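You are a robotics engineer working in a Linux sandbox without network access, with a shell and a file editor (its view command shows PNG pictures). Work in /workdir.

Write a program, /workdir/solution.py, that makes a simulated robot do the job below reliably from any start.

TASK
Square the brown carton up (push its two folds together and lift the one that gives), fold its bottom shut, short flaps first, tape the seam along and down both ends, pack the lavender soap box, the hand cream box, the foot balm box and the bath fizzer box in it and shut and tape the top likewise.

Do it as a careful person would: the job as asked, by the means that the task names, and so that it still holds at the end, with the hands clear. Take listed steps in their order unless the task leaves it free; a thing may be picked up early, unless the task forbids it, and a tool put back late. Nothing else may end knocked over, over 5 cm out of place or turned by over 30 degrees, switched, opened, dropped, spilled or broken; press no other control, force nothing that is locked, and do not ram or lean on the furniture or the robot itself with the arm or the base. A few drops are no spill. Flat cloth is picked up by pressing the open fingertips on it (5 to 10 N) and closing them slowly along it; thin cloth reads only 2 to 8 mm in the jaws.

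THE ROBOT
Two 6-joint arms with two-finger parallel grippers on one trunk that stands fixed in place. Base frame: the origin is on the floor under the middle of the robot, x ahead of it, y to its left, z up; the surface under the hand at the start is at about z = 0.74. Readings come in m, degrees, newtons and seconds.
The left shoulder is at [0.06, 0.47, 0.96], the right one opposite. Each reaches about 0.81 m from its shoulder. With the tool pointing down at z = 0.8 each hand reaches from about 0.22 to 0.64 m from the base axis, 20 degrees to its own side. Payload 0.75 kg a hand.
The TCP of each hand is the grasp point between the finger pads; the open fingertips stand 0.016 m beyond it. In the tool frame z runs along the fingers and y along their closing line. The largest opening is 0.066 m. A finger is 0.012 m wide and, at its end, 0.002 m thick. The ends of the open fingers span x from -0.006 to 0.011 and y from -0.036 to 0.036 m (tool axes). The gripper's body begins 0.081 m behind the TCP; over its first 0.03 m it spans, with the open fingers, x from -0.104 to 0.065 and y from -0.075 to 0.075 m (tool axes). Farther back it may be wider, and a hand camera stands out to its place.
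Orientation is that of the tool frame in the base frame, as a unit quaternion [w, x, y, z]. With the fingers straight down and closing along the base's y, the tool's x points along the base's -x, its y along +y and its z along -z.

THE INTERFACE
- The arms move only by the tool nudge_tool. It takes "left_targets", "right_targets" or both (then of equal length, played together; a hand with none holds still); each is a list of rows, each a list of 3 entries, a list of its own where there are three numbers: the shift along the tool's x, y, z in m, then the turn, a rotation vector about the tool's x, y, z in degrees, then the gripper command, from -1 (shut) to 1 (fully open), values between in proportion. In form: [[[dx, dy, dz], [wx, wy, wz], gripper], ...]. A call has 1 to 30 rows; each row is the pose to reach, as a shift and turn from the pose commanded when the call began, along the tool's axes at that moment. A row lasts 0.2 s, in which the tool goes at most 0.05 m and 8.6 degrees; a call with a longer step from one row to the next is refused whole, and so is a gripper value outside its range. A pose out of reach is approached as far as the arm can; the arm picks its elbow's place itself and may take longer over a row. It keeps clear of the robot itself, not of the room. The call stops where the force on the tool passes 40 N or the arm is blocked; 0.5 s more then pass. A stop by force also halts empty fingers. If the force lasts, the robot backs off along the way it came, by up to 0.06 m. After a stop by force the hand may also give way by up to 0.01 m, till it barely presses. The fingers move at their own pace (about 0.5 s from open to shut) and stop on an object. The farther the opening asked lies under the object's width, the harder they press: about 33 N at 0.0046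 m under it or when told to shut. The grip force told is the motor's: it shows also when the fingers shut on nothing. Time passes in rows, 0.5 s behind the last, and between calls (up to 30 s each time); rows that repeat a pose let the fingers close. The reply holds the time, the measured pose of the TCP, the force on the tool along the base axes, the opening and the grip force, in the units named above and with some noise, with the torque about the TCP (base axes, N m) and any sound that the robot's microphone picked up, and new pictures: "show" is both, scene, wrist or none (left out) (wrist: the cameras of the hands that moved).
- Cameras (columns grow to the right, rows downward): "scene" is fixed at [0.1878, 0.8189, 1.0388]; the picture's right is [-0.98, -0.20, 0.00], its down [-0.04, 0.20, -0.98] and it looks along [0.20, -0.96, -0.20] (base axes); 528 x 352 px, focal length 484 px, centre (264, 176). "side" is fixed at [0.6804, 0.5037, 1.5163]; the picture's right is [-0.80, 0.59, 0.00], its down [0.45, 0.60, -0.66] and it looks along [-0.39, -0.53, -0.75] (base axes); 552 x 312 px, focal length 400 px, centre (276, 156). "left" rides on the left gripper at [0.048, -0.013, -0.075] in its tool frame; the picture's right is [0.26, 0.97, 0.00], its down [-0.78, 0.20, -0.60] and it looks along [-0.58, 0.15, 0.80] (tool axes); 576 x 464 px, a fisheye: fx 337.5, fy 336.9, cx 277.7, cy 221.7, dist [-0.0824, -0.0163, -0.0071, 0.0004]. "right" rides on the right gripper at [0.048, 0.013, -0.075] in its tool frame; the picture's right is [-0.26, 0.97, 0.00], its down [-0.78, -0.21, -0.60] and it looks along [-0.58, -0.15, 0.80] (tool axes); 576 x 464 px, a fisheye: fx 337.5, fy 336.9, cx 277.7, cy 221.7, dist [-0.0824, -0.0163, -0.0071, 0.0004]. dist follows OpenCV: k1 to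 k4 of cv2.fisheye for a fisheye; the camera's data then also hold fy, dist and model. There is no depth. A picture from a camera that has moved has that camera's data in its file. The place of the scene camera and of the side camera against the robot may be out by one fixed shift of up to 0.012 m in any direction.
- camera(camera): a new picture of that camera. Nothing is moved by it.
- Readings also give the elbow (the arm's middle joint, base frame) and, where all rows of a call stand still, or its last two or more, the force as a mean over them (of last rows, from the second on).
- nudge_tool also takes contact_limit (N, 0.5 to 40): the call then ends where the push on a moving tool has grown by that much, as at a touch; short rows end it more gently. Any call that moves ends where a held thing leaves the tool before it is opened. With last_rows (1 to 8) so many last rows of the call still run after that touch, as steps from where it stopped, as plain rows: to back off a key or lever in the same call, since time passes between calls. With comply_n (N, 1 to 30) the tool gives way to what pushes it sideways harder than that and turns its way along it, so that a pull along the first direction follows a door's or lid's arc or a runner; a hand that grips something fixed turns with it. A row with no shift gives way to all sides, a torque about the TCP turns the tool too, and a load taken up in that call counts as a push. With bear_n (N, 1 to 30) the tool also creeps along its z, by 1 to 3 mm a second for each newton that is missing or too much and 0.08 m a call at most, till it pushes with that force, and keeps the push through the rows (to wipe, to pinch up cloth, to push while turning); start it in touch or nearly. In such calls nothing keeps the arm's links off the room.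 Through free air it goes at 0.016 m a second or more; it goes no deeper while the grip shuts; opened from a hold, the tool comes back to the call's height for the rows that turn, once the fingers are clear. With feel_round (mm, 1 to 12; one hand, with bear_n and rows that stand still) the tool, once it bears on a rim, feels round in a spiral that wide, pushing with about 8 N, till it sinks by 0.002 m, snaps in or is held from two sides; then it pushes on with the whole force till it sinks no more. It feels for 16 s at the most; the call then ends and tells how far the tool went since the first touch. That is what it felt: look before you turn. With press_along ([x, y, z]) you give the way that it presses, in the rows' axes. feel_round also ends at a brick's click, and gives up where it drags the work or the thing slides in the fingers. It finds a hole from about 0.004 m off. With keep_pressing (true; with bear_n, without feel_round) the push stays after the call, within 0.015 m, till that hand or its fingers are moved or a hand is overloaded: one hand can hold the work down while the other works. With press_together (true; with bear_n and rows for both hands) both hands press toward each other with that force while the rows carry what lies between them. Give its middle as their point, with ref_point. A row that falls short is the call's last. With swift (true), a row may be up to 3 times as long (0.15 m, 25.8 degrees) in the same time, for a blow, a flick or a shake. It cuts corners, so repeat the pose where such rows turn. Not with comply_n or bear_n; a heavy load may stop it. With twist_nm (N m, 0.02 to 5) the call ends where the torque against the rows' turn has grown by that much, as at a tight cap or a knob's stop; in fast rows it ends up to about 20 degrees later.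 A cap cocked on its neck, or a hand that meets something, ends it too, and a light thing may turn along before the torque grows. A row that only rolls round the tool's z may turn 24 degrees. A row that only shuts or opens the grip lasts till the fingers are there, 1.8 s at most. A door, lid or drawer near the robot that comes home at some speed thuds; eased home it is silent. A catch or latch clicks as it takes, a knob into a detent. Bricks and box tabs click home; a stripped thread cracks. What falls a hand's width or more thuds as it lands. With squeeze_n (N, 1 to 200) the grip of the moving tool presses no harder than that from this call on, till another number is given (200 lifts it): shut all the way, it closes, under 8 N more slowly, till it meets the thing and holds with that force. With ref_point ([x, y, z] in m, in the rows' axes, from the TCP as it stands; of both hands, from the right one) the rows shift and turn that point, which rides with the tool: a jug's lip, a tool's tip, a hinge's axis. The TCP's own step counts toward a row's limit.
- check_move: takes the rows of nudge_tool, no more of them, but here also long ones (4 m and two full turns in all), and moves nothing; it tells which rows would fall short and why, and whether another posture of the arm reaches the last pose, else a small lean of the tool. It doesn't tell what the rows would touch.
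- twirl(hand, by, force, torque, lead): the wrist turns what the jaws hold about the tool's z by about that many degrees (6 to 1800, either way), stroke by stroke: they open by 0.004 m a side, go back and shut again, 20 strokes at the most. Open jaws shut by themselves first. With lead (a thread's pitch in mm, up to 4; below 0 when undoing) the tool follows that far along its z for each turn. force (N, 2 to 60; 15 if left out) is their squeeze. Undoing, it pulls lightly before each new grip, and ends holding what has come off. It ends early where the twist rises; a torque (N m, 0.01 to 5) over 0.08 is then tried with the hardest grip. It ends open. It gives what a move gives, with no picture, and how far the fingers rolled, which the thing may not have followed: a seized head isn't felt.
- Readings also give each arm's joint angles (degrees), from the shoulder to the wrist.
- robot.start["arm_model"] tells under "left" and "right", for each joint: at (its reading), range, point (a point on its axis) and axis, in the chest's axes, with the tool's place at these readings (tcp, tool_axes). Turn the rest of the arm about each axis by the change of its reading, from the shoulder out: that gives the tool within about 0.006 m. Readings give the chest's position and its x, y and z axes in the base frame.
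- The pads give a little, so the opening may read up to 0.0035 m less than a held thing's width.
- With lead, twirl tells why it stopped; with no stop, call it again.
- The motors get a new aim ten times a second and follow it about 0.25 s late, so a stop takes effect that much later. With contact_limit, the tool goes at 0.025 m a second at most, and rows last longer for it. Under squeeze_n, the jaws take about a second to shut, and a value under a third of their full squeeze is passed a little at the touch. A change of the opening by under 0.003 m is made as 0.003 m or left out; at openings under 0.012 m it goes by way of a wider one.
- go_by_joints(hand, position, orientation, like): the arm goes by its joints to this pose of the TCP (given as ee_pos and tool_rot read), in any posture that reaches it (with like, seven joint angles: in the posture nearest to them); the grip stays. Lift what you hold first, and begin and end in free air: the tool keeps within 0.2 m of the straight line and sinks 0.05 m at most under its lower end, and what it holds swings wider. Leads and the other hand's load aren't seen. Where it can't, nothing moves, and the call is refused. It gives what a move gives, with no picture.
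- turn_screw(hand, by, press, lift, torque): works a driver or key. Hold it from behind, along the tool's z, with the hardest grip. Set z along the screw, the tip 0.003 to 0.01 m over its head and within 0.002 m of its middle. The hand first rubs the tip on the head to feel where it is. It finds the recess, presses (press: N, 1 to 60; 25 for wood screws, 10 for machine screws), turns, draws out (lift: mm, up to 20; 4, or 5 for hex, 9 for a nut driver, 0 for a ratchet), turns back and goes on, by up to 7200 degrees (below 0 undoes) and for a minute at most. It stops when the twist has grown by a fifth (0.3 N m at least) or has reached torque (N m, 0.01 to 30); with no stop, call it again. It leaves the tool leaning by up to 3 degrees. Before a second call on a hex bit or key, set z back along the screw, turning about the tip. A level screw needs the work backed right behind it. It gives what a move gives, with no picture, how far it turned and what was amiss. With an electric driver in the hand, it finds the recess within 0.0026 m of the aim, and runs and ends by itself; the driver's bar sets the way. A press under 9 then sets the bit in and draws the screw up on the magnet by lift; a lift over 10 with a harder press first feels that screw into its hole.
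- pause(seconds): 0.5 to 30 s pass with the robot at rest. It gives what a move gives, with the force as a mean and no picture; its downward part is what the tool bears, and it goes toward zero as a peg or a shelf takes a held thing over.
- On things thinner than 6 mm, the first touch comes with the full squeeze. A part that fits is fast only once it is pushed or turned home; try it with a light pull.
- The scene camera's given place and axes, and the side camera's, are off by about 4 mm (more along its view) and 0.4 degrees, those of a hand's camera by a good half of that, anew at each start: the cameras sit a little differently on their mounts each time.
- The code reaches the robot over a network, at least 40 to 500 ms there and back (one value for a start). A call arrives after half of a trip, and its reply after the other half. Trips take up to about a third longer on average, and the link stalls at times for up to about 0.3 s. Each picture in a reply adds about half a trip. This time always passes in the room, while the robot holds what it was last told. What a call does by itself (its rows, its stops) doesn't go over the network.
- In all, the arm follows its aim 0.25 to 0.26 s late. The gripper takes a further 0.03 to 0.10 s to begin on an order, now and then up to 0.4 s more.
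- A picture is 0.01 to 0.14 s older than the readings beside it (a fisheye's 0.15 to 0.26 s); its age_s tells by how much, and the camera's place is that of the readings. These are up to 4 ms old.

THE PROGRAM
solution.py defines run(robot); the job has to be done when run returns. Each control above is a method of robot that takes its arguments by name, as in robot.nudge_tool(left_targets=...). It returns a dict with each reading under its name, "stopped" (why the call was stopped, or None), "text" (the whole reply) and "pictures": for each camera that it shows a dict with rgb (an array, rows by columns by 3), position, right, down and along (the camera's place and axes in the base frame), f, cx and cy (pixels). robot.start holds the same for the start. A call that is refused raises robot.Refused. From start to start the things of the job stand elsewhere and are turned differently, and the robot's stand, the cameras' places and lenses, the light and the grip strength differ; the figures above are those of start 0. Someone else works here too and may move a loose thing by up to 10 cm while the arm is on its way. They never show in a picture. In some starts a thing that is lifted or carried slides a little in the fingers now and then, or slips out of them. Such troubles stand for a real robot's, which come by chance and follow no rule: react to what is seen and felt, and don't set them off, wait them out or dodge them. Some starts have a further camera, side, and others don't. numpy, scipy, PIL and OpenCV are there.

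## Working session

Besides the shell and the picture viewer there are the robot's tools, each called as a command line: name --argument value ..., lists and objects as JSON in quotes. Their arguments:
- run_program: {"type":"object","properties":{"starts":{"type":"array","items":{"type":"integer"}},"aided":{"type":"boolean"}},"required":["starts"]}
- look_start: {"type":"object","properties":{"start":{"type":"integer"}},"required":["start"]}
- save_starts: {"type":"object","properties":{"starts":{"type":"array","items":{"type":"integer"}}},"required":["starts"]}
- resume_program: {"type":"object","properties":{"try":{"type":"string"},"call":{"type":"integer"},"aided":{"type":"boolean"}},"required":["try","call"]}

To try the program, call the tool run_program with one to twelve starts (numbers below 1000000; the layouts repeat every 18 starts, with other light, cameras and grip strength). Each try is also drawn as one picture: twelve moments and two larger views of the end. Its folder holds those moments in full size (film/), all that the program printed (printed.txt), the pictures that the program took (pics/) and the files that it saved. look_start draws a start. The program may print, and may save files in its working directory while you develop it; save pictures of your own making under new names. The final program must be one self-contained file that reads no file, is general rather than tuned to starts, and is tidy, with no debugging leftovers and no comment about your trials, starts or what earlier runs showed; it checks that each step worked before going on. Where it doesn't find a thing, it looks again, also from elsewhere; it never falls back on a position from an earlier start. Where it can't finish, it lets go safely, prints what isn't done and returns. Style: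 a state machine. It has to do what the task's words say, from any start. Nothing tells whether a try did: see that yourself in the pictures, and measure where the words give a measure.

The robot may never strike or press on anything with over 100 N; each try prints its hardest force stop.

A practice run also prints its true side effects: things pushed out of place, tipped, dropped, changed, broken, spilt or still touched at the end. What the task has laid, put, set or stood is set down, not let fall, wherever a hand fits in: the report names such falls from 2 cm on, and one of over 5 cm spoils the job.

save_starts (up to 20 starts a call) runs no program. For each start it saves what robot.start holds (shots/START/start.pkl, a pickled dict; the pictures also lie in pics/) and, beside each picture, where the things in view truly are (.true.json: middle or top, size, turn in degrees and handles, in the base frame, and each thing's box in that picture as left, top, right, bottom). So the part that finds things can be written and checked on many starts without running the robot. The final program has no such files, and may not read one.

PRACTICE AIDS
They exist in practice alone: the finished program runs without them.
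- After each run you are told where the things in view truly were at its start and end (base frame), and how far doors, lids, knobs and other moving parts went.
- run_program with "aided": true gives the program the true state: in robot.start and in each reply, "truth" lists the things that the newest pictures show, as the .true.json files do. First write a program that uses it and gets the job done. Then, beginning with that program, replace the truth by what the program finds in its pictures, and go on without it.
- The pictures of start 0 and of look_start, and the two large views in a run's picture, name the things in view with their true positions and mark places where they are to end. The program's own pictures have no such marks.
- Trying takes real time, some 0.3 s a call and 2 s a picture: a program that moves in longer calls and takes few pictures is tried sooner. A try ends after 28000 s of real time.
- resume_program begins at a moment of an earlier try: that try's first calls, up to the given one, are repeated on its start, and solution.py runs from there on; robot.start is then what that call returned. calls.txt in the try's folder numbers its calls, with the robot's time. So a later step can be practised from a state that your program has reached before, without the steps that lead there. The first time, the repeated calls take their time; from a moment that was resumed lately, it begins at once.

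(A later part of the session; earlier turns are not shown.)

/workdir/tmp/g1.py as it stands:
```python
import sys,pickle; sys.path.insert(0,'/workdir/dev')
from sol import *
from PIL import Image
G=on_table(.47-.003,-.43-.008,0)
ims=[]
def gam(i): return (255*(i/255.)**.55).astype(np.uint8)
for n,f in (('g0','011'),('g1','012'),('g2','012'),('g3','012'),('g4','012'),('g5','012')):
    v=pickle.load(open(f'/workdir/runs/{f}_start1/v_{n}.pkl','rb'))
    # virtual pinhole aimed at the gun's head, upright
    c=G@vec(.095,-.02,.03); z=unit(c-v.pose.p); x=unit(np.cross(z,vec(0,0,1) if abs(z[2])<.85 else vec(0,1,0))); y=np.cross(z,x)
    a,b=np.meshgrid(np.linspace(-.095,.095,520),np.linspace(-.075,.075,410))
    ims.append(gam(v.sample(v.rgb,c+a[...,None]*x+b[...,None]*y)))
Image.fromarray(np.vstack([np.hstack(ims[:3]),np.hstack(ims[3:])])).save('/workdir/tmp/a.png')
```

```bash
cd /workdir && rm -f snaps/*.pkl; du -sh runs/* | sort -h | tail -3; for d in runs/0[0-9][0-9]_* runs/10[01]_*; do rm -f $d/fit_*.pkl $d/v_*.pkl $d/f_*.png $d/v_*.png; done; du -sh runs tmp shots dev . ; sed -i "s/^UNTIL=.*/UNTIL=[]/" dev/cfg.py; head -4 dev/cfg.py; cat solution.py
```

```text
150M	runs/083_start22
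197M	runs/090_start24
231M	runs/079_start8
1.4G	runs
97M	tmp
228M	shots
412K	dev
1.8M	.
from lab import *
VERBOSE=True
UNTIL=[]
EACH='run'
import sys
sys.dont_write_bytecode=True
sys.path.insert(0,'/workdir/dev')
from g1 import run
```

```bash
cd /workdir && cat dev/dry.py | head -60; python3 -m pyflakes dev/sol.py 2>&1 | head
```

```text
"""planning dry run on pickled layouts: python3 dev/dry.py run k"""
import sys,time,os; sys.dont_write_bytecode=True; sys.path.insert(0,'/workdir/dev')
import sol
from sol import *
import fake,pickle,lab
np.set_printoptions(precision=3,suppress=True,linewidth=170)
SOFT=('fingers','long flaps do','not square','come down','held up')
def expect_(c,m):
    if not c and not any(w in m for w in SOFT): raise Trouble(m)
sol.expect=expect_; sol.measure_hold=lambda *a:GUN_HOLD; sol.shows_tape=lambda *a:True
class Dry(Job):
    def look(s,hand): s.wait(); return None
    def inspect(s,hand,points,count=1):
        v=Job.inspect(s,hand,points,count)
        if len(v)<count: print('    FEW VIEWS',hand,len(v))
        return v
    def step(s,state):
        s.visits[state]+=1; return getattr(s,state)()
    def find_carton(s,*a,**k):
        for h in HANDS: s.inspect(h,s.carton.points())
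    def find_gun(s,v):
        if v: Job.find_gun(s,v)
    def find_tray(s,v): pass
    def sight(s,hand,name,count): s.park(hand); return count
    def learn(s): pass
    def find_boxes(s,v,n):
        if not s.boxes: Job.find_boxes(s,v,n)
    def carry_carton(s,goal):
        a=s.carton.rim; r=Job.carry_carton(s,goal); print('    carry',a.p,round(a.yaw),'->',s.carton.rim.p,round(s.carton.rim.yaw),'goal',goal.p,round(goal.yaw)); return r
    def pinch(s,h,f,rims,b=0):
        r=Job.pinch(s,h,f,rims,b)
        if r: print('    pinched to',rims[-1].p,round(rims[-1].yaw))
        return r
    def slide(s,way,grips,*a,**k):
        r=Job.slide(s,way,grips,*a,**k); print('    slide',list(grips),way[0].p,round(way[0].yaw),'->',way[-1].p,round(way[-1].yaw),r); return r
    def tape(s): s.go("right", taping_plan(s.carton.rim)[0][2]); return "tape_end"
    def tape_end(s): s.stroke=None; s.rise('right',height=.1); return 'return_gun'
if __name__=='__main__':
  for k in sys.argv[2:]:
    j,t=pickle.load(open(f'/workdir/runs/{sys.argv[1]}_start{k}/job.pkl','rb')); f=fake.Fake('start1')
    f.cmd={h:a.sent for h,a in j.arms.items()}; f.q={h:a.read_joints() for h,a in j.arms.items()}
    s=Dry(f); s.__dict__.update({n:v for n,v in j.__dict__.items() if n not in('robot','things')})
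    for a in s.arms.values(): a.holds=None; a.source=None; a.unsure=False
    Arm.has_grip=lambda a:True
    state='take_stock'; print('=== layout',k); f0,m0=sol.fit_gun,sol.match_top
    try:
      while state:
        t0=time.process_time(); r0=f.r['time']; sol.print=lambda *a:None; was=state; state=s.step(state)
        if was=='take_stock': sol.fit_gun=lambda v,g:(g,1); sol.match_top=lambda v,b,n,*a:(n,1); print('  gun',s.gun.p,round(s.gun.yaw),'table',s.table.outline[:,0].min(0),s.table.outline[:,0].max(0))
        extra=''
        if was=='sight_flat': extra=s.squaring_ease(s.flat)
        if was=='fold_long_flaps': extra=s.closing_ease(s.carton)
        print('  %s cpu %.0f robot %.0f'%(was,time.process_time()-t0,f.r['time']-r0),extra)
        if s.visits[was]>6: raise Trouble('loop')
    except Trouble as e: print('  TROUBLE in',state,e)
    s.robot=None; pickle.dump((s,state),open(f'/tmp/dry{k}.pkl','wb')); sol.fit_gun,sol.match_top=f0,m0
python3.13: No module named pyflakes
```

run_program --starts '[37,41,44,45,47,48,49,50,51,52]' --aided true

```text
start 37: the program ran to its end; ended at 1415 s after 868 calls; force stops 0; side effects: none; picture: runs/107_start37/film.png
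truly, at the start (base frame, m): brown carton middle [0.446, -0.038, 0.742], turned -105.0 degrees; lavender soap box middle [0.355, 0.338, 0.759], turned -62.0 degrees; brown carton inside top [0.403, -0.027, 0.813], turned -105.0 degrees; hand cream box middle [0.432, 0.373, 0.761], turned -62.0 degrees; foot balm box middle [0.416, 0.214, 0.758], turned -62.0 degrees; bath fizzer box middle [0.494, 0.247, 0.769], turned -62.0 degrees; brown carton left bottom flap middle [0.374, 0.012, 0.748], turned to 0.0 degrees (shut 90.0, open 0.0); brown carton front bottom flap middle [0.362, -0.016, 0.742], turned to 0.0 degrees (shut 90.0, open 0.0); brown carton left wall middle [0.454, -0.009, 0.748], turned to 2.0 degrees (shut 90.0, open 0.0); brown carton back bottom flap middle [0.327, -0.152, 0.751], turned to 0.0 degrees (shut 90.0, open 0.0); brown carton back wall middle [0.41, -0.174, 0.751], turned to 178.0 degrees (shut 90.0, open 0.0); brown carton right bottom flap middle [0.323, -0.182, 0.744], turned to -0.0 degrees (shut 90.0, open 0.0); brown carton left top flap middle [0.533, -0.03, 0.748], turned to 0.0 degrees (shut 90.0, open 0.0); brown carton front top flap middle [0.529, -0.06, 0.742], turned to 0.0 degrees (shut 90.0, open 0.0); grey gift tray middle [0.422, 0.297, 0.746], turned -62.0 degrees; brown carton back top flap middle [0.494, -0.196, 0.751], turned to 0.0 degrees (shut 90.0, open 0.0)
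truly, at the end (base frame, m): brown carton middle [0.365, -0.159, 0.792], turned 164.0 degrees; tape gun middle [0.469, -0.426, 0.769], turned 0.0 degrees; grey gift tray middle [0.423, 0.301, 0.746], turned -61.0 degrees; brown carton front top flap middle [0.375, -0.125, 0.843], turned to 90.4 degrees (shut 90.0, open 0.0); brown carton left top flap middle [0.449, -0.108, 0.838], turned to 91.3 degrees (shut 90.0, open 0.0); brown carton right top flap middle [0.322, -0.073, 0.838], turned to 91.7 degrees (shut 90.0, open 0.0); brown carton back top flap middle [0.396, -0.056, 0.843], turned to 90.4 degrees (shut 90.0, open 0.0)
truly, parts that move: brown carton left bottom flap turns from 90 (shut) to 0 (open) degrees: 0 at the start, 0 to 158.3 on the way, 93 at the end; brown carton front bottom flap turns from 90 (shut) to 0 (open) degrees: 0 at the start, -0.6 to 91.1 on the way, 90.2 at the end; brown carton left wall turns from 90 (shut) to 0 (open) degrees: 2 at the start, 2 to 135 on the way, 90.4 at the end; brown carton back bottom flap turns from 90 (shut) to 0 (open) degrees: 0 at the start, -7.1 to 90.9 on the way, 90.7 at the end; brown carton back wall turns from 90 (shut) to 0 (open) degrees: 178 at the start, 45 to 178 on the way, 89.6 at the end; brown carton right bottom flap turns from 90 (shut) to 0 (open) degrees: -0 at the start, -0 to 164.4 on the way, 90 at the end; brown carton left top flap turns from 90 (shut) to 0 (open) degrees: 0 at the start, 0 to 144.1 on the way, 91.3 at the end; brown carton front top flap turns from 90 (shut) to 0 (open) degrees: 0 at the start, -152.7 to 90.6 on the way, 90.4 at the end

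start 41: the program ran to its end; ended at 1686 s after 903 calls; force stops 0; side effects: none; picture: runs/107_start41/film.png
truly, at the start (base frame, m): brown carton middle [0.452, -0.242, 0.742], turned -113.0 degrees; lavender soap box middle [0.405, 0.018, 0.759], turned 37.0 degrees; brown carton inside top [0.411, -0.225, 0.813], turned -113.0 degrees; hand cream box middle [0.359, 0.089, 0.761], turned 37.0 degrees; foot balm box middle [0.518, 0.097, 0.758], turned 37.0 degrees; bath fizzer box middle [0.473, 0.169, 0.769], turned 37.0 degrees; brown carton back wall middle [0.398, -0.371, 0.751], turned to 178.0 degrees (shut 90.0, open 0.0); brown carton back top flap middle [0.477, -0.405, 0.751], turned to 0.0 degrees (shut 90.0, open 0.0); brown carton back bottom flap middle [0.318, -0.338, 0.751], turned to 0.0 degrees (shut 90.0, open 0.0); brown carton front top flap middle [0.532, -0.276, 0.742], turned to 0.0 degrees (shut 90.0, open 0.0); brown carton right bottom flap middle [0.31, -0.367, 0.744], turned to -0.0 degrees (shut 90.0, open 0.0); brown carton left wall middle [0.464, -0.215, 0.748], turned to 2.0 degrees (shut 90.0, open 0.0); brown carton left top flap middle [0.54, -0.247, 0.748], turned to 0.0 degrees (shut 90.0, open 0.0); brown carton front bottom flap middle [0.373, -0.209, 0.742], turned to 0.0 degrees (shut 90.0, open 0.0); tape gun middle [0.498, -0.549, 0.769], turned 22.0 degrees; brown carton left bottom flap middle [0.388, -0.182, 0.748], turned to 0.0 degrees (shut 90.0, open 0.0)
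truly, at the end (base frame, m): brown carton middle [0.329, -0.233, 0.792], turned 163.0 degrees; brown carton front top flap middle [0.34, -0.199, 0.843], turned to 90.3 degrees (shut 90.0, open 0.0); brown carton left top flap middle [0.411, -0.184, 0.839], turned to 90.5 degrees (shut 90.0, open 0.0); tape gun middle [0.503, -0.548, 0.769], turned 21.0 degrees; brown carton right top flap middle [0.285, -0.143, 0.838], turned to 92.2 degrees (shut 90.0, open 0.0); brown carton back top flap middle [0.356, -0.128, 0.843], turned to 90.4 degrees (shut 90.0, open 0.0); brown carton left wall middle [0.445, -0.193, 0.792], turned to 87.7 degrees (shut 90.0, open 0.0); brown carton right wall middle [0.25, -0.134, 0.792], turned to 87.7 degrees (shut 90.0, open 0.0); brown carton back wall middle [0.366, -0.094, 0.792], turned to 92.3 degrees (shut 90.0, open 0.0)
truly, parts that move: brown carton back wall turns from 90 (shut) to 0 (open) degrees: 178 at the start, 45 to 178 on the way, 92.3 at the end; brown carton back top flap turns from 90 (shut) to 0 (open) degrees: 0 at the start, -153.1 to 90.4 on the way, 90.4 at the end; brown carton back bottom flap turns from 90 (shut) to 0 (open) degrees: 0 at the start, -7.9 to 90.7 on the way, 90 at the end; brown carton front top flap turns from 90 (shut) to 0 (open) degrees: 0 at the start, -151.3 to 90.4 on the way, 90.3 at the end; brown carton right bottom flap turns from 90 (shut) to 0 (open) degrees: -0 at the start, -0 to 169.1 on the way, 89.9 at the end; brown carton left wall turns from 90 (shut) to 0 (open) degrees: 2 at the start, 2 to 135 on the way, 87.7 at the end; brown carton left top flap turns from 90 (shut) to 0 (open) degrees: 0 at the start, 0 to 144.6 on the way, 90.5 at the end; brown carton front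 bottom flap turns from 90 (shut) to 0 (open) degrees: 0 at the start, -1.3 to 90.6 on the way, 90.2 at the end

start 44: the program ran to its end; ended at 1644 s after 902 calls; force stops 0; side effects: none; picture: runs/107_start44/film.png
truly, at the start (base frame, m): brown carton middle [0.506, -0.222, 0.742], turned -73.0 degrees; lavender soap box middle [0.604, 0.171, 0.759], turned 157.0 degrees; brown carton inside top [0.463, -0.235, 0.813], turned -73.0 degrees; hand cream box middle [0.565, 0.096, 0.761], turned 157.0 degrees; foot balm box middle [0.48, 0.231, 0.758], turned 157.0 degrees; bath fizzer box middle [0.439, 0.156, 0.769], turned 157.0 degrees; brown carton left bottom flap middle [0.418, -0.218, 0.748], turned to 0.0 degrees (shut 90.0, open 0.0); grey gift tray middle [0.526, 0.162, 0.746], turned 157.0 degrees; brown carton front bottom flap middle [0.424, -0.248, 0.742], turned to 0.0 degrees (shut 90.0, open 0.0); brown carton left wall middle [0.497, -0.193, 0.748], turned to 2.0 degrees (shut 90.0, open 0.0); brown carton left top flap middle [0.576, -0.169, 0.748], turned to 0.0 degrees (shut 90.0, open 0.0); brown carton back bottom flap middle [0.465, -0.381, 0.751], turned to 0.0 degrees (shut 90.0, open 0.0); brown carton front top flap middle [0.589, -0.197, 0.742], turned to 0.0 degrees (shut 90.0, open 0.0); brown carton right bottom flap middle [0.477, -0.409, 0.744], turned to -0.0 degrees (shut 90.0, open 0.0); brown carton back wall middle [0.547, -0.356, 0.751], turned to 178.0 degrees (shut 90.0, open 0.0)
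truly, at the end (base frame, m): brown carton middle [0.37, -0.174, 0.792], turned 161.0 degrees; brown carton front top flap middle [0.381, -0.14, 0.843], turned to 90.2 degrees (shut 90.0, open 0.0); tape gun middle [0.54, -0.581, 0.769], turned 11.0 degrees; brown carton left top flap middle [0.452, -0.127, 0.839], turned to 90.2 degrees (shut 90.0, open 0.0); brown carton right top flap middle [0.328, -0.082, 0.838], turned to 91.9 degrees (shut 90.0, open 0.0); brown carton back top flap middle [0.399, -0.07, 0.843], turned to 90.3 degrees (shut 90.0, open 0.0)
truly, parts that move: brown carton left bottom flap turns from 90 (shut) to 0 (open) degrees: 0 at the start, 0 to 154 on the way, 89.7 at the end; brown carton front bottom flap turns from 90 (shut) to 0 (open) degrees: 0 at the start, -1.2 to 90.5 on the way, 90.2 at the end; brown carton left wall turns from 90 (shut) to 0 (open) degrees: 2 at the start, 2 to 135 on the way, 87.6 at the end; brown carton left top flap turns from 90 (shut) to 0 (open) degrees: 0 at the start, 0 to 144.5 on the way, 90.2 at the end; brown carton back bottom flap turns from 90 (shut) to 0 (open) degrees: 0 at the start, -12.5 to 90.6 on the way, 90 at the end; brown carton front top flap turns from 90 (shut) to 0 (open) degrees: 0 at the start, -153.2 to 90.4 on the way, 90.2 at the end; brown carton right bottom flap turns from 90 (shut) to 0 (open) degrees: -0 at the start, -0 to 168.3 on the way, 89.9 at the end; brown carton back wall turns from 90 (shut) to 0 (open) degrees: 178 at the start, 45 to 178 on the way, 92.4 at the end

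start 45: the program ran to its end; ended at 1492 s after 877 calls; force stops 0; side effects: none; picture: runs/107_start45/film.png
truly, at the start (base frame, m): brown carton middle [0.348, -0.218, 0.742], turned -80.0 degrees; lavender soap box middle [0.432, 0.017, 0.759], turned 102.0 degrees; brown carton inside top [0.304, -0.225, 0.813], turned -80.0 degrees; hand cream box middle [0.348, 0.004, 0.761], turned 102.0 degrees; foot balm box middle [0.408, 0.152, 0.758], turned 102.0 degrees; bath fizzer box middle [0.323, 0.142, 0.769], turned 102.0 degrees; grey gift tray middle [0.379, 0.075, 0.746], turned 102.0 degrees; brown carton back top flap middle [0.456, -0.342, 0.751], turned to 0.0 degrees (shut 90.0, open 0.0); brown carton back wall middle [0.371, -0.356, 0.751], turned to 178.0 degrees (shut 90.0, open 0.0); brown carton left wall middle [0.343, -0.188, 0.748], turned to 2.0 degrees (shut 90.0, open 0.0); brown carton left top flap middle [0.424, -0.175, 0.748], turned to 0.0 degrees (shut 90.0, open 0.0); brown carton back bottom flap middle [0.286, -0.37, 0.751], turned to 0.0 degrees (shut 90.0, open 0.0); tape gun middle [0.451, -0.531, 0.769], turned 6.0 degrees; brown carton front top flap middle [0.433, -0.204, 0.742], turned to 0.0 degrees (shut 90.0, open 0.0); brown carton left bottom flap middle [0.262, -0.202, 0.748], turned to 0.0 degrees (shut 90.0, open 0.0); brown carton front bottom flap middle [0.263, -0.232, 0.742], turned to 0.0 degrees (shut 90.0, open 0.0)
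truly, at the end (base frame, m): brown carton middle [0.38, -0.278, 0.792], turned 163.0 degrees; brown carton front top flap middle [0.39, -0.244, 0.843], turned to 90.5 degrees (shut 90.0, open 0.0); brown carton right top flap middle [0.337, -0.189, 0.837], turned to 94.0 degrees (shut 90.0, open 0.0); tape gun middle [0.453, -0.531, 0.769], turned 6.0 degrees; brown carton left top flap middle [0.463, -0.23, 0.837], turned to 92.8 degrees (shut 90.0, open 0.0); brown carton back top flap middle [0.41, -0.175, 0.843], turned to 90.6 degrees (shut 90.0, open 0.0); brown carton right wall middle [0.303, -0.179, 0.792], turned to 89.1 degrees (shut 90.0, open 0.0); brown carton back wall middle [0.421, -0.141, 0.792], turned to 90.9 degrees (shut 90.0, open 0.0)
truly, parts that move: brown carton back top flap turns from 90 (shut) to 0 (open) degrees: 0 at the start, -154 to 90.6 on the way, 90.6 at the end; brown carton back wall turns from 90 (shut) to 0 (open) degrees: 178 at the start, 45 to 178 on the way, 90.9 at the end; brown carton left wall turns from 90 (shut) to 0 (open) degrees: 2 at the start, 2 to 135 on the way, 89.1 at the end; brown carton left top flap turns from 90 (shut) to 0 (open) degrees: 0 at the start, 0 to 149.3 on the way, 92.8 at the end; brown carton back bottom flap turns from 90 (shut) to 0 (open) degrees: 0 at the start, -5.2 to 91 on the way, 90.3 at the end; brown carton front top flap turns from 90 (shut) to 0 (open) degrees: 0 at the start, -151.5 to 90.7 on the way, 90.5 at the end; brown carton left bottom flap turns from 90 (shut) to 0 (open) degrees: 0 at the start, 0 to 152 on the way, 89.7 at the end; brown carton front bottom flap turns from 90 (shut) to 0 (open) degrees: 0 at the start, 0 to 91.1 on the way, 90.3 at the end

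start 47: the program ran to its end; ended at 1611 s after 878 calls; force stops 0; side effects: none; picture: runs/107_start47/film.png
truly, at the start (base frame, m): brown carton middle [0.492, -0.098, 0.742], turned -143.0 degrees; lavender soap box middle [0.397, 0.185, 0.759], turned 29.0 degrees; brown carton inside top [0.465, -0.063, 0.813], turned -143.0 degrees; hand cream box middle [0.361, 0.263, 0.761], turned 29.0 degrees; foot balm box middle [0.52, 0.247, 0.758], turned 29.0 degrees; bath fizzer box middle [0.486, 0.326, 0.769], turned 29.0 degrees; brown carton back bottom flap middle [0.328, -0.113, 0.751], turned to 0.0 degrees (shut 90.0, open 0.0); brown carton right bottom flap middle [0.306, -0.134, 0.744], turned to -0.0 degrees (shut 90.0, open 0.0); grey gift tray middle [0.437, 0.253, 0.746], turned 29.0 degrees; brown carton back wall middle [0.38, -0.182, 0.751], turned to 178.0 degrees (shut 90.0, open 0.0); brown carton front bottom flap middle [0.44, -0.029, 0.742], turned to 0.0 degrees (shut 90.0, open 0.0); brown carton right wall middle [0.356, -0.2, 0.744], turned to 2.0 degrees (shut 90.0, open 0.0); brown carton left bottom flap middle [0.467, -0.014, 0.748], turned to 0.0 degrees (shut 90.0, open 0.0); brown carton left wall middle [0.516, -0.08, 0.748], turned to 2.0 degrees (shut 90.0, open 0.0); brown carton back top flap middle [0.432, -0.251, 0.751], turned to 0.0 degrees (shut 90.0, open 0.0); brown carton right top flap middle [0.405, -0.266, 0.744], turned to -0.0 degrees (shut 90.0, open 0.0)
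truly, at the end (base frame, m): brown carton middle [0.353, -0.181, 0.792], turned 160.0 degrees; tape gun middle [0.452, -0.511, 0.769], turned -6.0 degrees; grey gift tray middle [0.441, 0.271, 0.746], turned 30.0 degrees; brown carton front top flap middle [0.366, -0.147, 0.843], turned to 90.3 degrees (shut 90.0, open 0.0); brown carton right top flap middle [0.314, -0.088, 0.837], turned to 92.7 degrees (shut 90.0, open 0.0); brown carton left wall middle [0.471, -0.148, 0.792], turned to 87.2 degrees (shut 90.0, open 0.0); brown carton back top flap middle [0.385, -0.078, 0.843], turned to 90.4 degrees (shut 90.0, open 0.0)
truly, parts that move: brown carton back bottom flap turns from 90 (shut) to 0 (open) degrees: 0 at the start, -7.8 to 90.7 on the way, 90.3 at the end; brown carton right bottom flap turns from 90 (shut) to 0 (open) degrees: -0 at the start, -0 to 169.9 on the way, 89.9 at the end; brown carton back wall turns from 90 (shut) to 0 (open) degrees: 178 at the start, 45 to 178 on the way, 92.8 at the end; brown carton front bottom flap turns from 90 (shut) to 0 (open) degrees: 0 at the start, -1.1 to 90.8 on the way, 90.3 at the end; brown carton right wall turns from 90 (shut) to 0 (open) degrees: 2 at the start, 2 to 135 on the way, 87.2 at the end; brown carton left bottom flap turns from 90 (shut) to 0 (open) degrees: 0 at the start, 0 to 156.4 on the way, 89.9 at the end; brown carton left wall turns from 90 (shut) to 0 (open) degrees: 2 at the start, 2 to 135 on the way, 87.2 at the end; brown carton back top flap turns from 90 (shut) to 0 (open) degrees: 0 at the start, -154 to 90.4 on the way, 90.4 at the end

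start 48: the program ran to its end; ended at 1386 s after 826 calls; force stops 0; side effects: none; picture: runs/107_start48/film.png
truly, at the start (base frame, m): brown carton middle [0.438, -0.116, 0.742], turned -71.0 degrees; lavender soap box middle [0.349, 0.136, 0.759], turned 19.0 degrees; brown carton inside top [0.396, -0.13, 0.813], turned -71.0 degrees; hand cream box middle [0.327, 0.218, 0.761], turned 19.0 degrees; foot balm box middle [0.481, 0.176, 0.758], turned 19.0 degrees; bath fizzer box middle [0.461, 0.259, 0.769], turned 19.0 degrees; grey gift tray middle [0.4, 0.196, 0.746], turned 19.0 degrees; brown carton left bottom flap middle [0.351, -0.114, 0.748], turned to 0.0 degrees (shut 90.0, open 0.0); brown carton front bottom flap middle [0.357, -0.144, 0.742], turned to 0.0 degrees (shut 90.0, open 0.0); brown carton left wall middle [0.429, -0.087, 0.748], turned to 2.0 degrees (shut 90.0, open 0.0); brown carton back bottom flap middle [0.402, -0.276, 0.751], turned to 0.0 degrees (shut 90.0, open 0.0); brown carton back wall middle [0.484, -0.248, 0.751], turned to 178.0 degrees (shut 90.0, open 0.0); brown carton left top flap middle [0.507, -0.06, 0.748], turned to 0.0 degrees (shut 90.0, open 0.0); brown carton front top flap middle [0.52, -0.088, 0.742], turned to 0.0 degrees (shut 90.0, open 0.0); brown carton back top flap middle [0.566, -0.22, 0.751], turned to 0.0 degrees (shut 90.0, open 0.0)
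truly, at the end (base frame, m): brown carton middle [0.362, -0.176, 0.792], turned 163.0 degrees; tape gun middle [0.455, -0.573, 0.769], turned -3.0 degrees; brown carton front top flap middle [0.373, -0.142, 0.843], turned to 90.3 degrees (shut 90.0, open 0.0); grey gift tray middle [0.397, 0.193, 0.746], turned 19.0 degrees; brown carton left top flap middle [0.445, -0.127, 0.839], turned to 90.9 degrees (shut 90.0, open 0.0); brown carton right top flap middle [0.319, -0.086, 0.838], turned to 92.0 degrees (shut 90.0, open 0.0); brown carton back top flap middle [0.391, -0.072, 0.843], turned to 90.4 degrees (shut 90.0, open 0.0); brown carton left wall middle [0.479, -0.137, 0.792], turned to 88.6 degrees (shut 90.0, open 0.0)
truly, parts that move: brown carton left bottom flap turns from 90 (shut) to 0 (open) degrees: 0 at the start, 0 to 152.8 on the way, 89.9 at the end; brown carton front bottom flap turns from 90 (shut) to 0 (open) degrees: 0 at the start, 0 to 90.8 on the way, 90.3 at the end; brown carton left wall turns from 90 (shut) to 0 (open) degrees: 2 at the start, 2 to 135 on the way, 88.6 at the end; brown carton back bottom flap turns from 90 (shut) to 0 (open) degrees: 0 at the start, -8.2 to 90.8 on the way, 90.3 at the end; brown carton back wall turns from 90 (shut) to 0 (open) degrees: 178 at the start, 45 to 178 on the way, 91.4 at the end; brown carton left top flap turns from 90 (shut) to 0 (open) degrees: 0 at the start, 0 to 149.3 on the way, 90.9 at the end; brown carton front top flap turns from 90 (shut) to 0 (open) degrees: 0 at the start, -152.6 to 90.5 on the way, 90.3 at the end; brown carton back top flap turns from 90 (shut) to 0 (open) degrees: 0 at the start, -152.7 to 90.4 on the way, 90.4 at the end

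start 49: the program ran to its end; ended at 1620 s after 837 calls; force stops 0; side effects: none; picture: runs/107_start49/film.png
truly, at the start (base frame, m): brown carton middle [0.417, -0.182, 0.742], turned -105.0 degrees; lavender soap box middle [0.458, 0.134, 0.759], turned 140.0 degrees; brown carton inside top [0.374, -0.17, 0.813], turned -105.0 degrees; hand cream box middle [0.399, 0.072, 0.761], turned 140.0 degrees; foot balm box middle [0.355, 0.226, 0.758], turned 140.0 degrees; bath fizzer box middle [0.294, 0.166, 0.769], turned 140.0 degrees; brown carton back wall middle [0.38, -0.317, 0.751], turned to 178.0 degrees (shut 90.0, open 0.0); brown carton back top flap middle [0.464, -0.34, 0.751], turned to 0.0 degrees (shut 90.0, open 0.0); brown carton back bottom flap middle [0.297, -0.295, 0.751], turned to 0.0 degrees (shut 90.0, open 0.0); brown carton left wall middle [0.425, -0.153, 0.748], turned to 2.0 degrees (shut 90.0, open 0.0); brown carton front top flap middle [0.5, -0.205, 0.742], turned to 0.0 degrees (shut 90.0, open 0.0); brown carton left top flap middle [0.504, -0.174, 0.748], turned to 0.0 degrees (shut 90.0, open 0.0); brown carton front bottom flap middle [0.333, -0.16, 0.742], turned to 0.0 degrees (shut 90.0, open 0.0); brown carton left bottom flap middle [0.345, -0.131, 0.748], turned to 0.0 degrees (shut 90.0, open 0.0); grey gift tray middle [0.38, 0.146, 0.746], turned 140.0 degrees; carton leaflet middle [0.665, -0.189, 0.873], turned -90.0 degrees
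truly, at the end (base frame, m): brown carton middle [0.359, -0.167, 0.792], turned 157.0 degrees; brown carton front top flap middle [0.373, -0.134, 0.843], turned to 90.4 degrees (shut 90.0, open 0.0); tape gun middle [0.531, -0.508, 0.769], turned 5.0 degrees; brown carton left top flap middle [0.447, -0.126, 0.838], turned to 91.7 degrees (shut 90.0, open 0.0); grey gift tray middle [0.376, 0.142, 0.746], turned 143.0 degrees; brown carton right top flap middle [0.326, -0.074, 0.838], turned to 92.4 degrees (shut 90.0, open 0.0); brown carton back top flap middle [0.4, -0.067, 0.843], turned to 90.5 degrees (shut 90.0, open 0.0)
truly, parts that move: brown carton back wall turns from 90 (shut) to 0 (open) degrees: 178 at the start, 45 to 178 on the way, 90.5 at the end; brown carton back top flap turns from 90 (shut) to 0 (open) degrees: 0 at the start, -152 to 90.5 on the way, 90.5 at the end; brown carton back bottom flap turns from 90 (shut) to 0 (open) degrees: 0 at the start, -7.8 to 91 on the way, 90.3 at the end; brown carton left wall turns from 90 (shut) to 0 (open) degrees: 2 at the start, 2 to 135 on the way, 89.5 at the end; brown carton front top flap turns from 90 (shut) to 0 (open) degrees: 0 at the start, -154.1 to 90.6 on the way, 90.4 at the end; brown carton left top flap turns from 90 (shut) to 0 (open) degrees: 0 at the start, 0 to 144.3 on the way, 91.7 at the end; brown carton front bottom flap turns from 90 (shut) to 0 (open) degrees: 0 at the start, -0.8 to 91.2 on the way, 90.3 at the end; brown carton left bottom flap turns from 90 (shut) to 0 (open) degrees: 0 at the start, 0 to 157 on the way, 90 at the end

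start 50: the program ran to its end; ended at 1070 s after 522 calls; force stops 0; side effects: none; picture: runs/107_start50/film.png
truly, at the start (base frame, m): brown carton middle [0.365, -0.209, 0.742], turned -107.0 degrees; lavender soap box middle [0.522, 0.079, 0.759], turned 95.0 degrees; brown carton inside top [0.323, -0.196, 0.813], turned -107.0 degrees; hand cream box middle [0.437, 0.078, 0.761], turned 95.0 degrees; foot balm box middle [0.516, 0.217, 0.758], turned 95.0 degrees; bath fizzer box middle [0.431, 0.218, 0.769], turned 95.0 degrees; brown carton back top flap middle [0.408, -0.368, 0.751], turned to 0.0 degrees (shut 90.0, open 0.0); brown carton front top flap middle [0.448, -0.233, 0.742], turned to 0.0 degrees (shut 90.0, open 0.0); brown carton left top flap middle [0.453, -0.203, 0.748], turned to 0.0 degrees (shut 90.0, open 0.0); brown carton back wall middle [0.325, -0.343, 0.751], turned to 178.0 degrees (shut 90.0, open 0.0); grey gift tray middle [0.477, 0.144, 0.746], turned 95.0 degrees; brown carton left wall middle [0.374, -0.18, 0.748], turned to 2.0 degrees (shut 90.0, open 0.0); brown carton back bottom flap middle [0.243, -0.318, 0.751], turned to 0.0 degrees (shut 90.0, open 0.0); brown carton left bottom flap middle [0.295, -0.156, 0.748], turned to 0.0 degrees (shut 90.0, open 0.0); brown carton front bottom flap middle [0.283, -0.184, 0.742], turned to 0.0 degrees (shut 90.0, open 0.0); carton leaflet middle [0.693, -0.373, 0.873], turned -106.0 degrees
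truly, at the end (base frame, m): brown carton middle [0.368, -0.421, 0.861], turned -56.0 degrees; lavender soap box middle [0.519, 0.094, 0.759], turned 96.0 degrees; brown carton inside top [0.427, -0.381, 0.906], turned -56.0 degrees; hand cream box middle [0.434, 0.09, 0.761], turned 96.0 degrees; foot balm box middle [0.509, 0.231, 0.758], turned 96.0 degrees; bath fizzer box middle [0.423, 0.23, 0.769], turned 96.0 degrees; brown carton front bottom flap middle [0.388, -0.407, 0.938], turned to 43.2 degrees (shut 90.0, open 0.0); brown carton left bottom flap middle [0.39, -0.329, 0.907], turned to 91.8 degrees (shut 90.0, open 0.0); brown carton right bottom flap middle [0.467, -0.437, 0.901], turned to 101.8 degrees (shut 90.0, open 0.0); brown carton back bottom flap middle [0.486, -0.346, 0.948], turned to 5.5 degrees (shut 90.0, open 0.0); brown carton left wall middle [0.371, -0.298, 0.861], turned to 87.7 degrees (shut 90.0, open 0.0); brown carton right wall middle [0.486, -0.467, 0.861], turned to 87.7 degrees (shut 90.0, open 0.0); brown carton back wall middle [0.489, -0.344, 0.861], turned to 92.3 degrees (shut 90.0, open 0.0); brown carton front top flap middle [0.369, -0.42, 0.775], turned to 3.3 degrees (shut 90.0, open 0.0); brown carton left top flap middle [0.371, -0.298, 0.779], turned to -0.0 degrees (shut 90.0, open 0.0); brown carton right top flap middle [0.486, -0.467, 0.779], turned to 0.1 degrees (shut 90.0, open 0.0)
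truly, parts that move: brown carton back top flap turns from 90 (shut) to 0 (open) degrees: 0 at the start, -1 to 1.8 on the way, -0.1 at the end; brown carton front top flap turns from 90 (shut) to 0 (open) degrees: 0 at the start, -1.5 to 8.1 on the way, 3.3 at the end; brown carton left top flap turns from 90 (shut) to 0 (open) degrees: 0 at the start, 0 to 0 on the way, -0 at the end; brown carton back wall turns from 90 (shut) to 0 (open) degrees: 178 at the start, 45 to 178 on the way, 92.3 at the end; brown carton left wall turns from 90 (shut) to 0 (open) degrees: 2 at the start, 2 to 135 on the way, 87.7 at the end; brown carton back bottom flap turns from 90 (shut) to 0 (open) degrees: 0 at the start, -9.2 to 20.1 on the way, 5.5 at the end; brown carton left bottom flap turns from 90 (shut) to 0 (open) degrees: 0 at the start, 0 to 152.6 on the way, 91.8 at the end; brown carton front bottom flap turns from 90 (shut) to 0 (open) degrees: 0 at the start, 0 to 82 on the way, 43.2 at the end

start 51: the program ran to its end; ended at 1370 s after 806 calls; force stops 0; side effects: none; picture: runs/107_start51/film.png
truly, at the start (base frame, m): brown carton middle [0.405, -0.103, 0.742], turned -85.0 degrees; lavender soap box middle [0.518, 0.241, 0.759], turned 88.0 degrees; brown carton inside top [0.361, -0.107, 0.813], turned -85.0 degrees; hand cream box middle [0.433, 0.25, 0.761], turned 88.0 degrees; foot balm box middle [0.528, 0.378, 0.758], turned 88.0 degrees; bath fizzer box middle [0.444, 0.39, 0.769], turned 88.0 degrees; brown carton left bottom flap middle [0.32, -0.081, 0.748], turned to 0.0 degrees (shut 90.0, open 0.0); brown carton front bottom flap middle [0.319, -0.111, 0.742], turned to 0.0 degrees (shut 90.0, open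 0.0); brown carton left wall middle [0.403, -0.073, 0.748], turned to 2.0 degrees (shut 90.0, open 0.0); grey gift tray middle [0.481, 0.31, 0.746], turned 88.0 degrees; brown carton back bottom flap middle [0.332, -0.251, 0.751], turned to 0.0 degrees (shut 90.0, open 0.0); brown carton back wall middle [0.418, -0.243, 0.751], turned to 178.0 degrees (shut 90.0, open 0.0); brown carton right bottom flap middle [0.339, -0.28, 0.744], turned to -0.0 degrees (shut 90.0, open 0.0); brown carton left top flap middle [0.485, -0.066, 0.748], turned to 0.0 degrees (shut 90.0, open 0.0); brown carton front top flap middle [0.491, -0.096, 0.742], turned to 0.0 degrees (shut 90.0, open 0.0); brown carton right wall middle [0.421, -0.273, 0.744], turned to 2.0 degrees (shut 90.0, open 0.0)
truly, at the end (base frame, m): brown carton middle [0.362, -0.169, 0.792], turned 161.0 degrees; tape gun middle [0.437, -0.441, 0.769], turned -4.0 degrees; grey gift tray middle [0.481, 0.31, 0.746], turned 88.0 degrees; brown carton front top flap middle [0.373, -0.136, 0.843], turned to 90.3 degrees (shut 90.0, open 0.0); brown carton left top flap middle [0.445, -0.123, 0.839], turned to 90.8 degrees (shut 90.0, open 0.0); brown carton right top flap middle [0.321, -0.078, 0.838], turned to 92.1 degrees (shut 90.0, open 0.0); brown carton left wall middle [0.479, -0.134, 0.792], turned to 88.1 degrees (shut 90.0, open 0.0); brown carton back top flap middle [0.393, -0.066, 0.843], turned to 90.4 degrees (shut 90.0, open 0.0)
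truly, parts that move: brown carton left bottom flap turns from 90 (shut) to 0 (open) degrees: 0 at the start, 0 to 160.9 on the way, 90 at the end; brown carton front bottom flap turns from 90 (shut) to 0 (open) degrees: 0 at the start, -2.2 to 91 on the way, 90.2 at the end; brown carton left wall turns from 90 (shut) to 0 (open) degrees: 2 at the start, 2 to 132.8 on the way, 88.1 at the end; brown carton back bottom flap turns from 90 (shut) to 0 (open) degrees: 0 at the start, -7.2 to 90.6 on the way, 90.2 at the end; brown carton back wall turns from 90 (shut) to 0 (open) degrees: 178 at the start, 47.3 to 178 on the way, 91.9 at the end; brown carton right bottom flap turns from 90 (shut) to 0 (open) degrees: -0 at the start, -0 to 163.2 on the way, 90 at the end; brown carton left top flap turns from 90 (shut) to 0 (open) degrees: 0 at the start, 0 to 149.3 on the way, 90.8 at the end; brown carton front top flap turns from 90 (shut) to 0 (open) degrees: 0 at the start, -152.7 to 90.5 on the way, 90.3 at the end

start 52: the program ran to its end; ended at 1391 s after 843 calls; force stops 0; side effects: none; picture: runs/107_start52/film.png
truly, at the start (base frame, m): brown carton middle [0.377, -0.169, 0.742], turned -87.0 degrees; lavender soap box middle [0.367, 0.251, 0.759], turned -112.0 degrees; brown carton inside top [0.333, -0.172, 0.813], turned -87.0 degrees; hand cream box middle [0.443, 0.213, 0.761], turned -112.0 degrees; foot balm box middle [0.31, 0.125, 0.758], turned -112.0 degrees; bath fizzer box middle [0.385, 0.085, 0.769], turned -112.0 degrees; brown carton left bottom flap middle [0.293, -0.143, 0.748], turned to 0.0 degrees (shut 90.0, open 0.0); brown carton front bottom flap middle [0.291, -0.174, 0.742], turned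 to 0.0 degrees (shut 90.0, open 0.0); brown carton left wall middle [0.376, -0.139, 0.748], turned to 2.0 degrees (shut 90.0, open 0.0); brown carton back bottom flap middle [0.298, -0.313, 0.751], turned to 0.0 degrees (shut 90.0, open 0.0); brown carton left top flap middle [0.458, -0.135, 0.748], turned to 0.0 degrees (shut 90.0, open 0.0); grey gift tray middle [0.378, 0.173, 0.746], turned -112.0 degrees; brown carton back wall middle [0.384, -0.309, 0.751], turned to 178.0 degrees (shut 90.0, open 0.0); brown carton front top flap middle [0.464, -0.165, 0.742], turned to 0.0 degrees (shut 90.0, open 0.0); brown carton back top flap middle [0.47, -0.305, 0.751], turned to 0.0 degrees (shut 90.0, open 0.0)
truly, at the end (base frame, m): brown carton middle [0.365, -0.17, 0.792], turned 162.0 degrees; brown carton front top flap middle [0.376, -0.136, 0.843], turned to 90.4 degrees (shut 90.0, open 0.0); grey gift tray middle [0.38, 0.172, 0.746], turned -112.0 degrees; brown carton left top flap middle [0.448, -0.122, 0.838], turned to 91.6 degrees (shut 90.0, open 0.0); brown carton right top flap middle [0.323, -0.081, 0.837], turned to 93.0 degrees (shut 90.0, open 0.0); tape gun middle [0.575, -0.584, 0.769], turned -1.0 degrees; brown carton back top flap middle [0.395, -0.066, 0.843], turned to 90.5 degrees (shut 90.0, open 0.0)
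truly, parts that move: brown carton left bottom flap turns from 90 (shut) to 0 (open) degrees: 0 at the start, 0 to 154.8 on the way, 89.7 at the end; brown carton front bottom flap turns from 90 (shut) to 0 (open) degrees: 0 at the start, -1 to 90.9 on the way, 90.3 at the end; brown carton left wall turns from 90 (shut) to 0 (open) degrees: 2 at the start, 2 to 135 on the way, 88.7 at the end; brown carton back bottom flap turns from 90 (shut) to 0 (open) degrees: 0 at the start, -7.9 to 90.8 on the way, 90 at the end; brown carton left top flap turns from 90 (shut) to 0 (open) degrees: 0 at the start, 0 to 149.3 on the way, 91.6 at the end; brown carton back wall turns from 90 (shut) to 0 (open) degrees: 178 at the start, 45 to 178 on the way, 91.3 at the end; brown carton front top flap turns from 90 (shut) to 0 (open) degrees: 0 at the start, -154.9 to 90.5 on the way, 90.4 at the end; brown carton back top flap turns from 90 (shut) to 0 (open) degrees: 0 at the start, -153.2 to 90.5 on the way, 90.5 at the end
```

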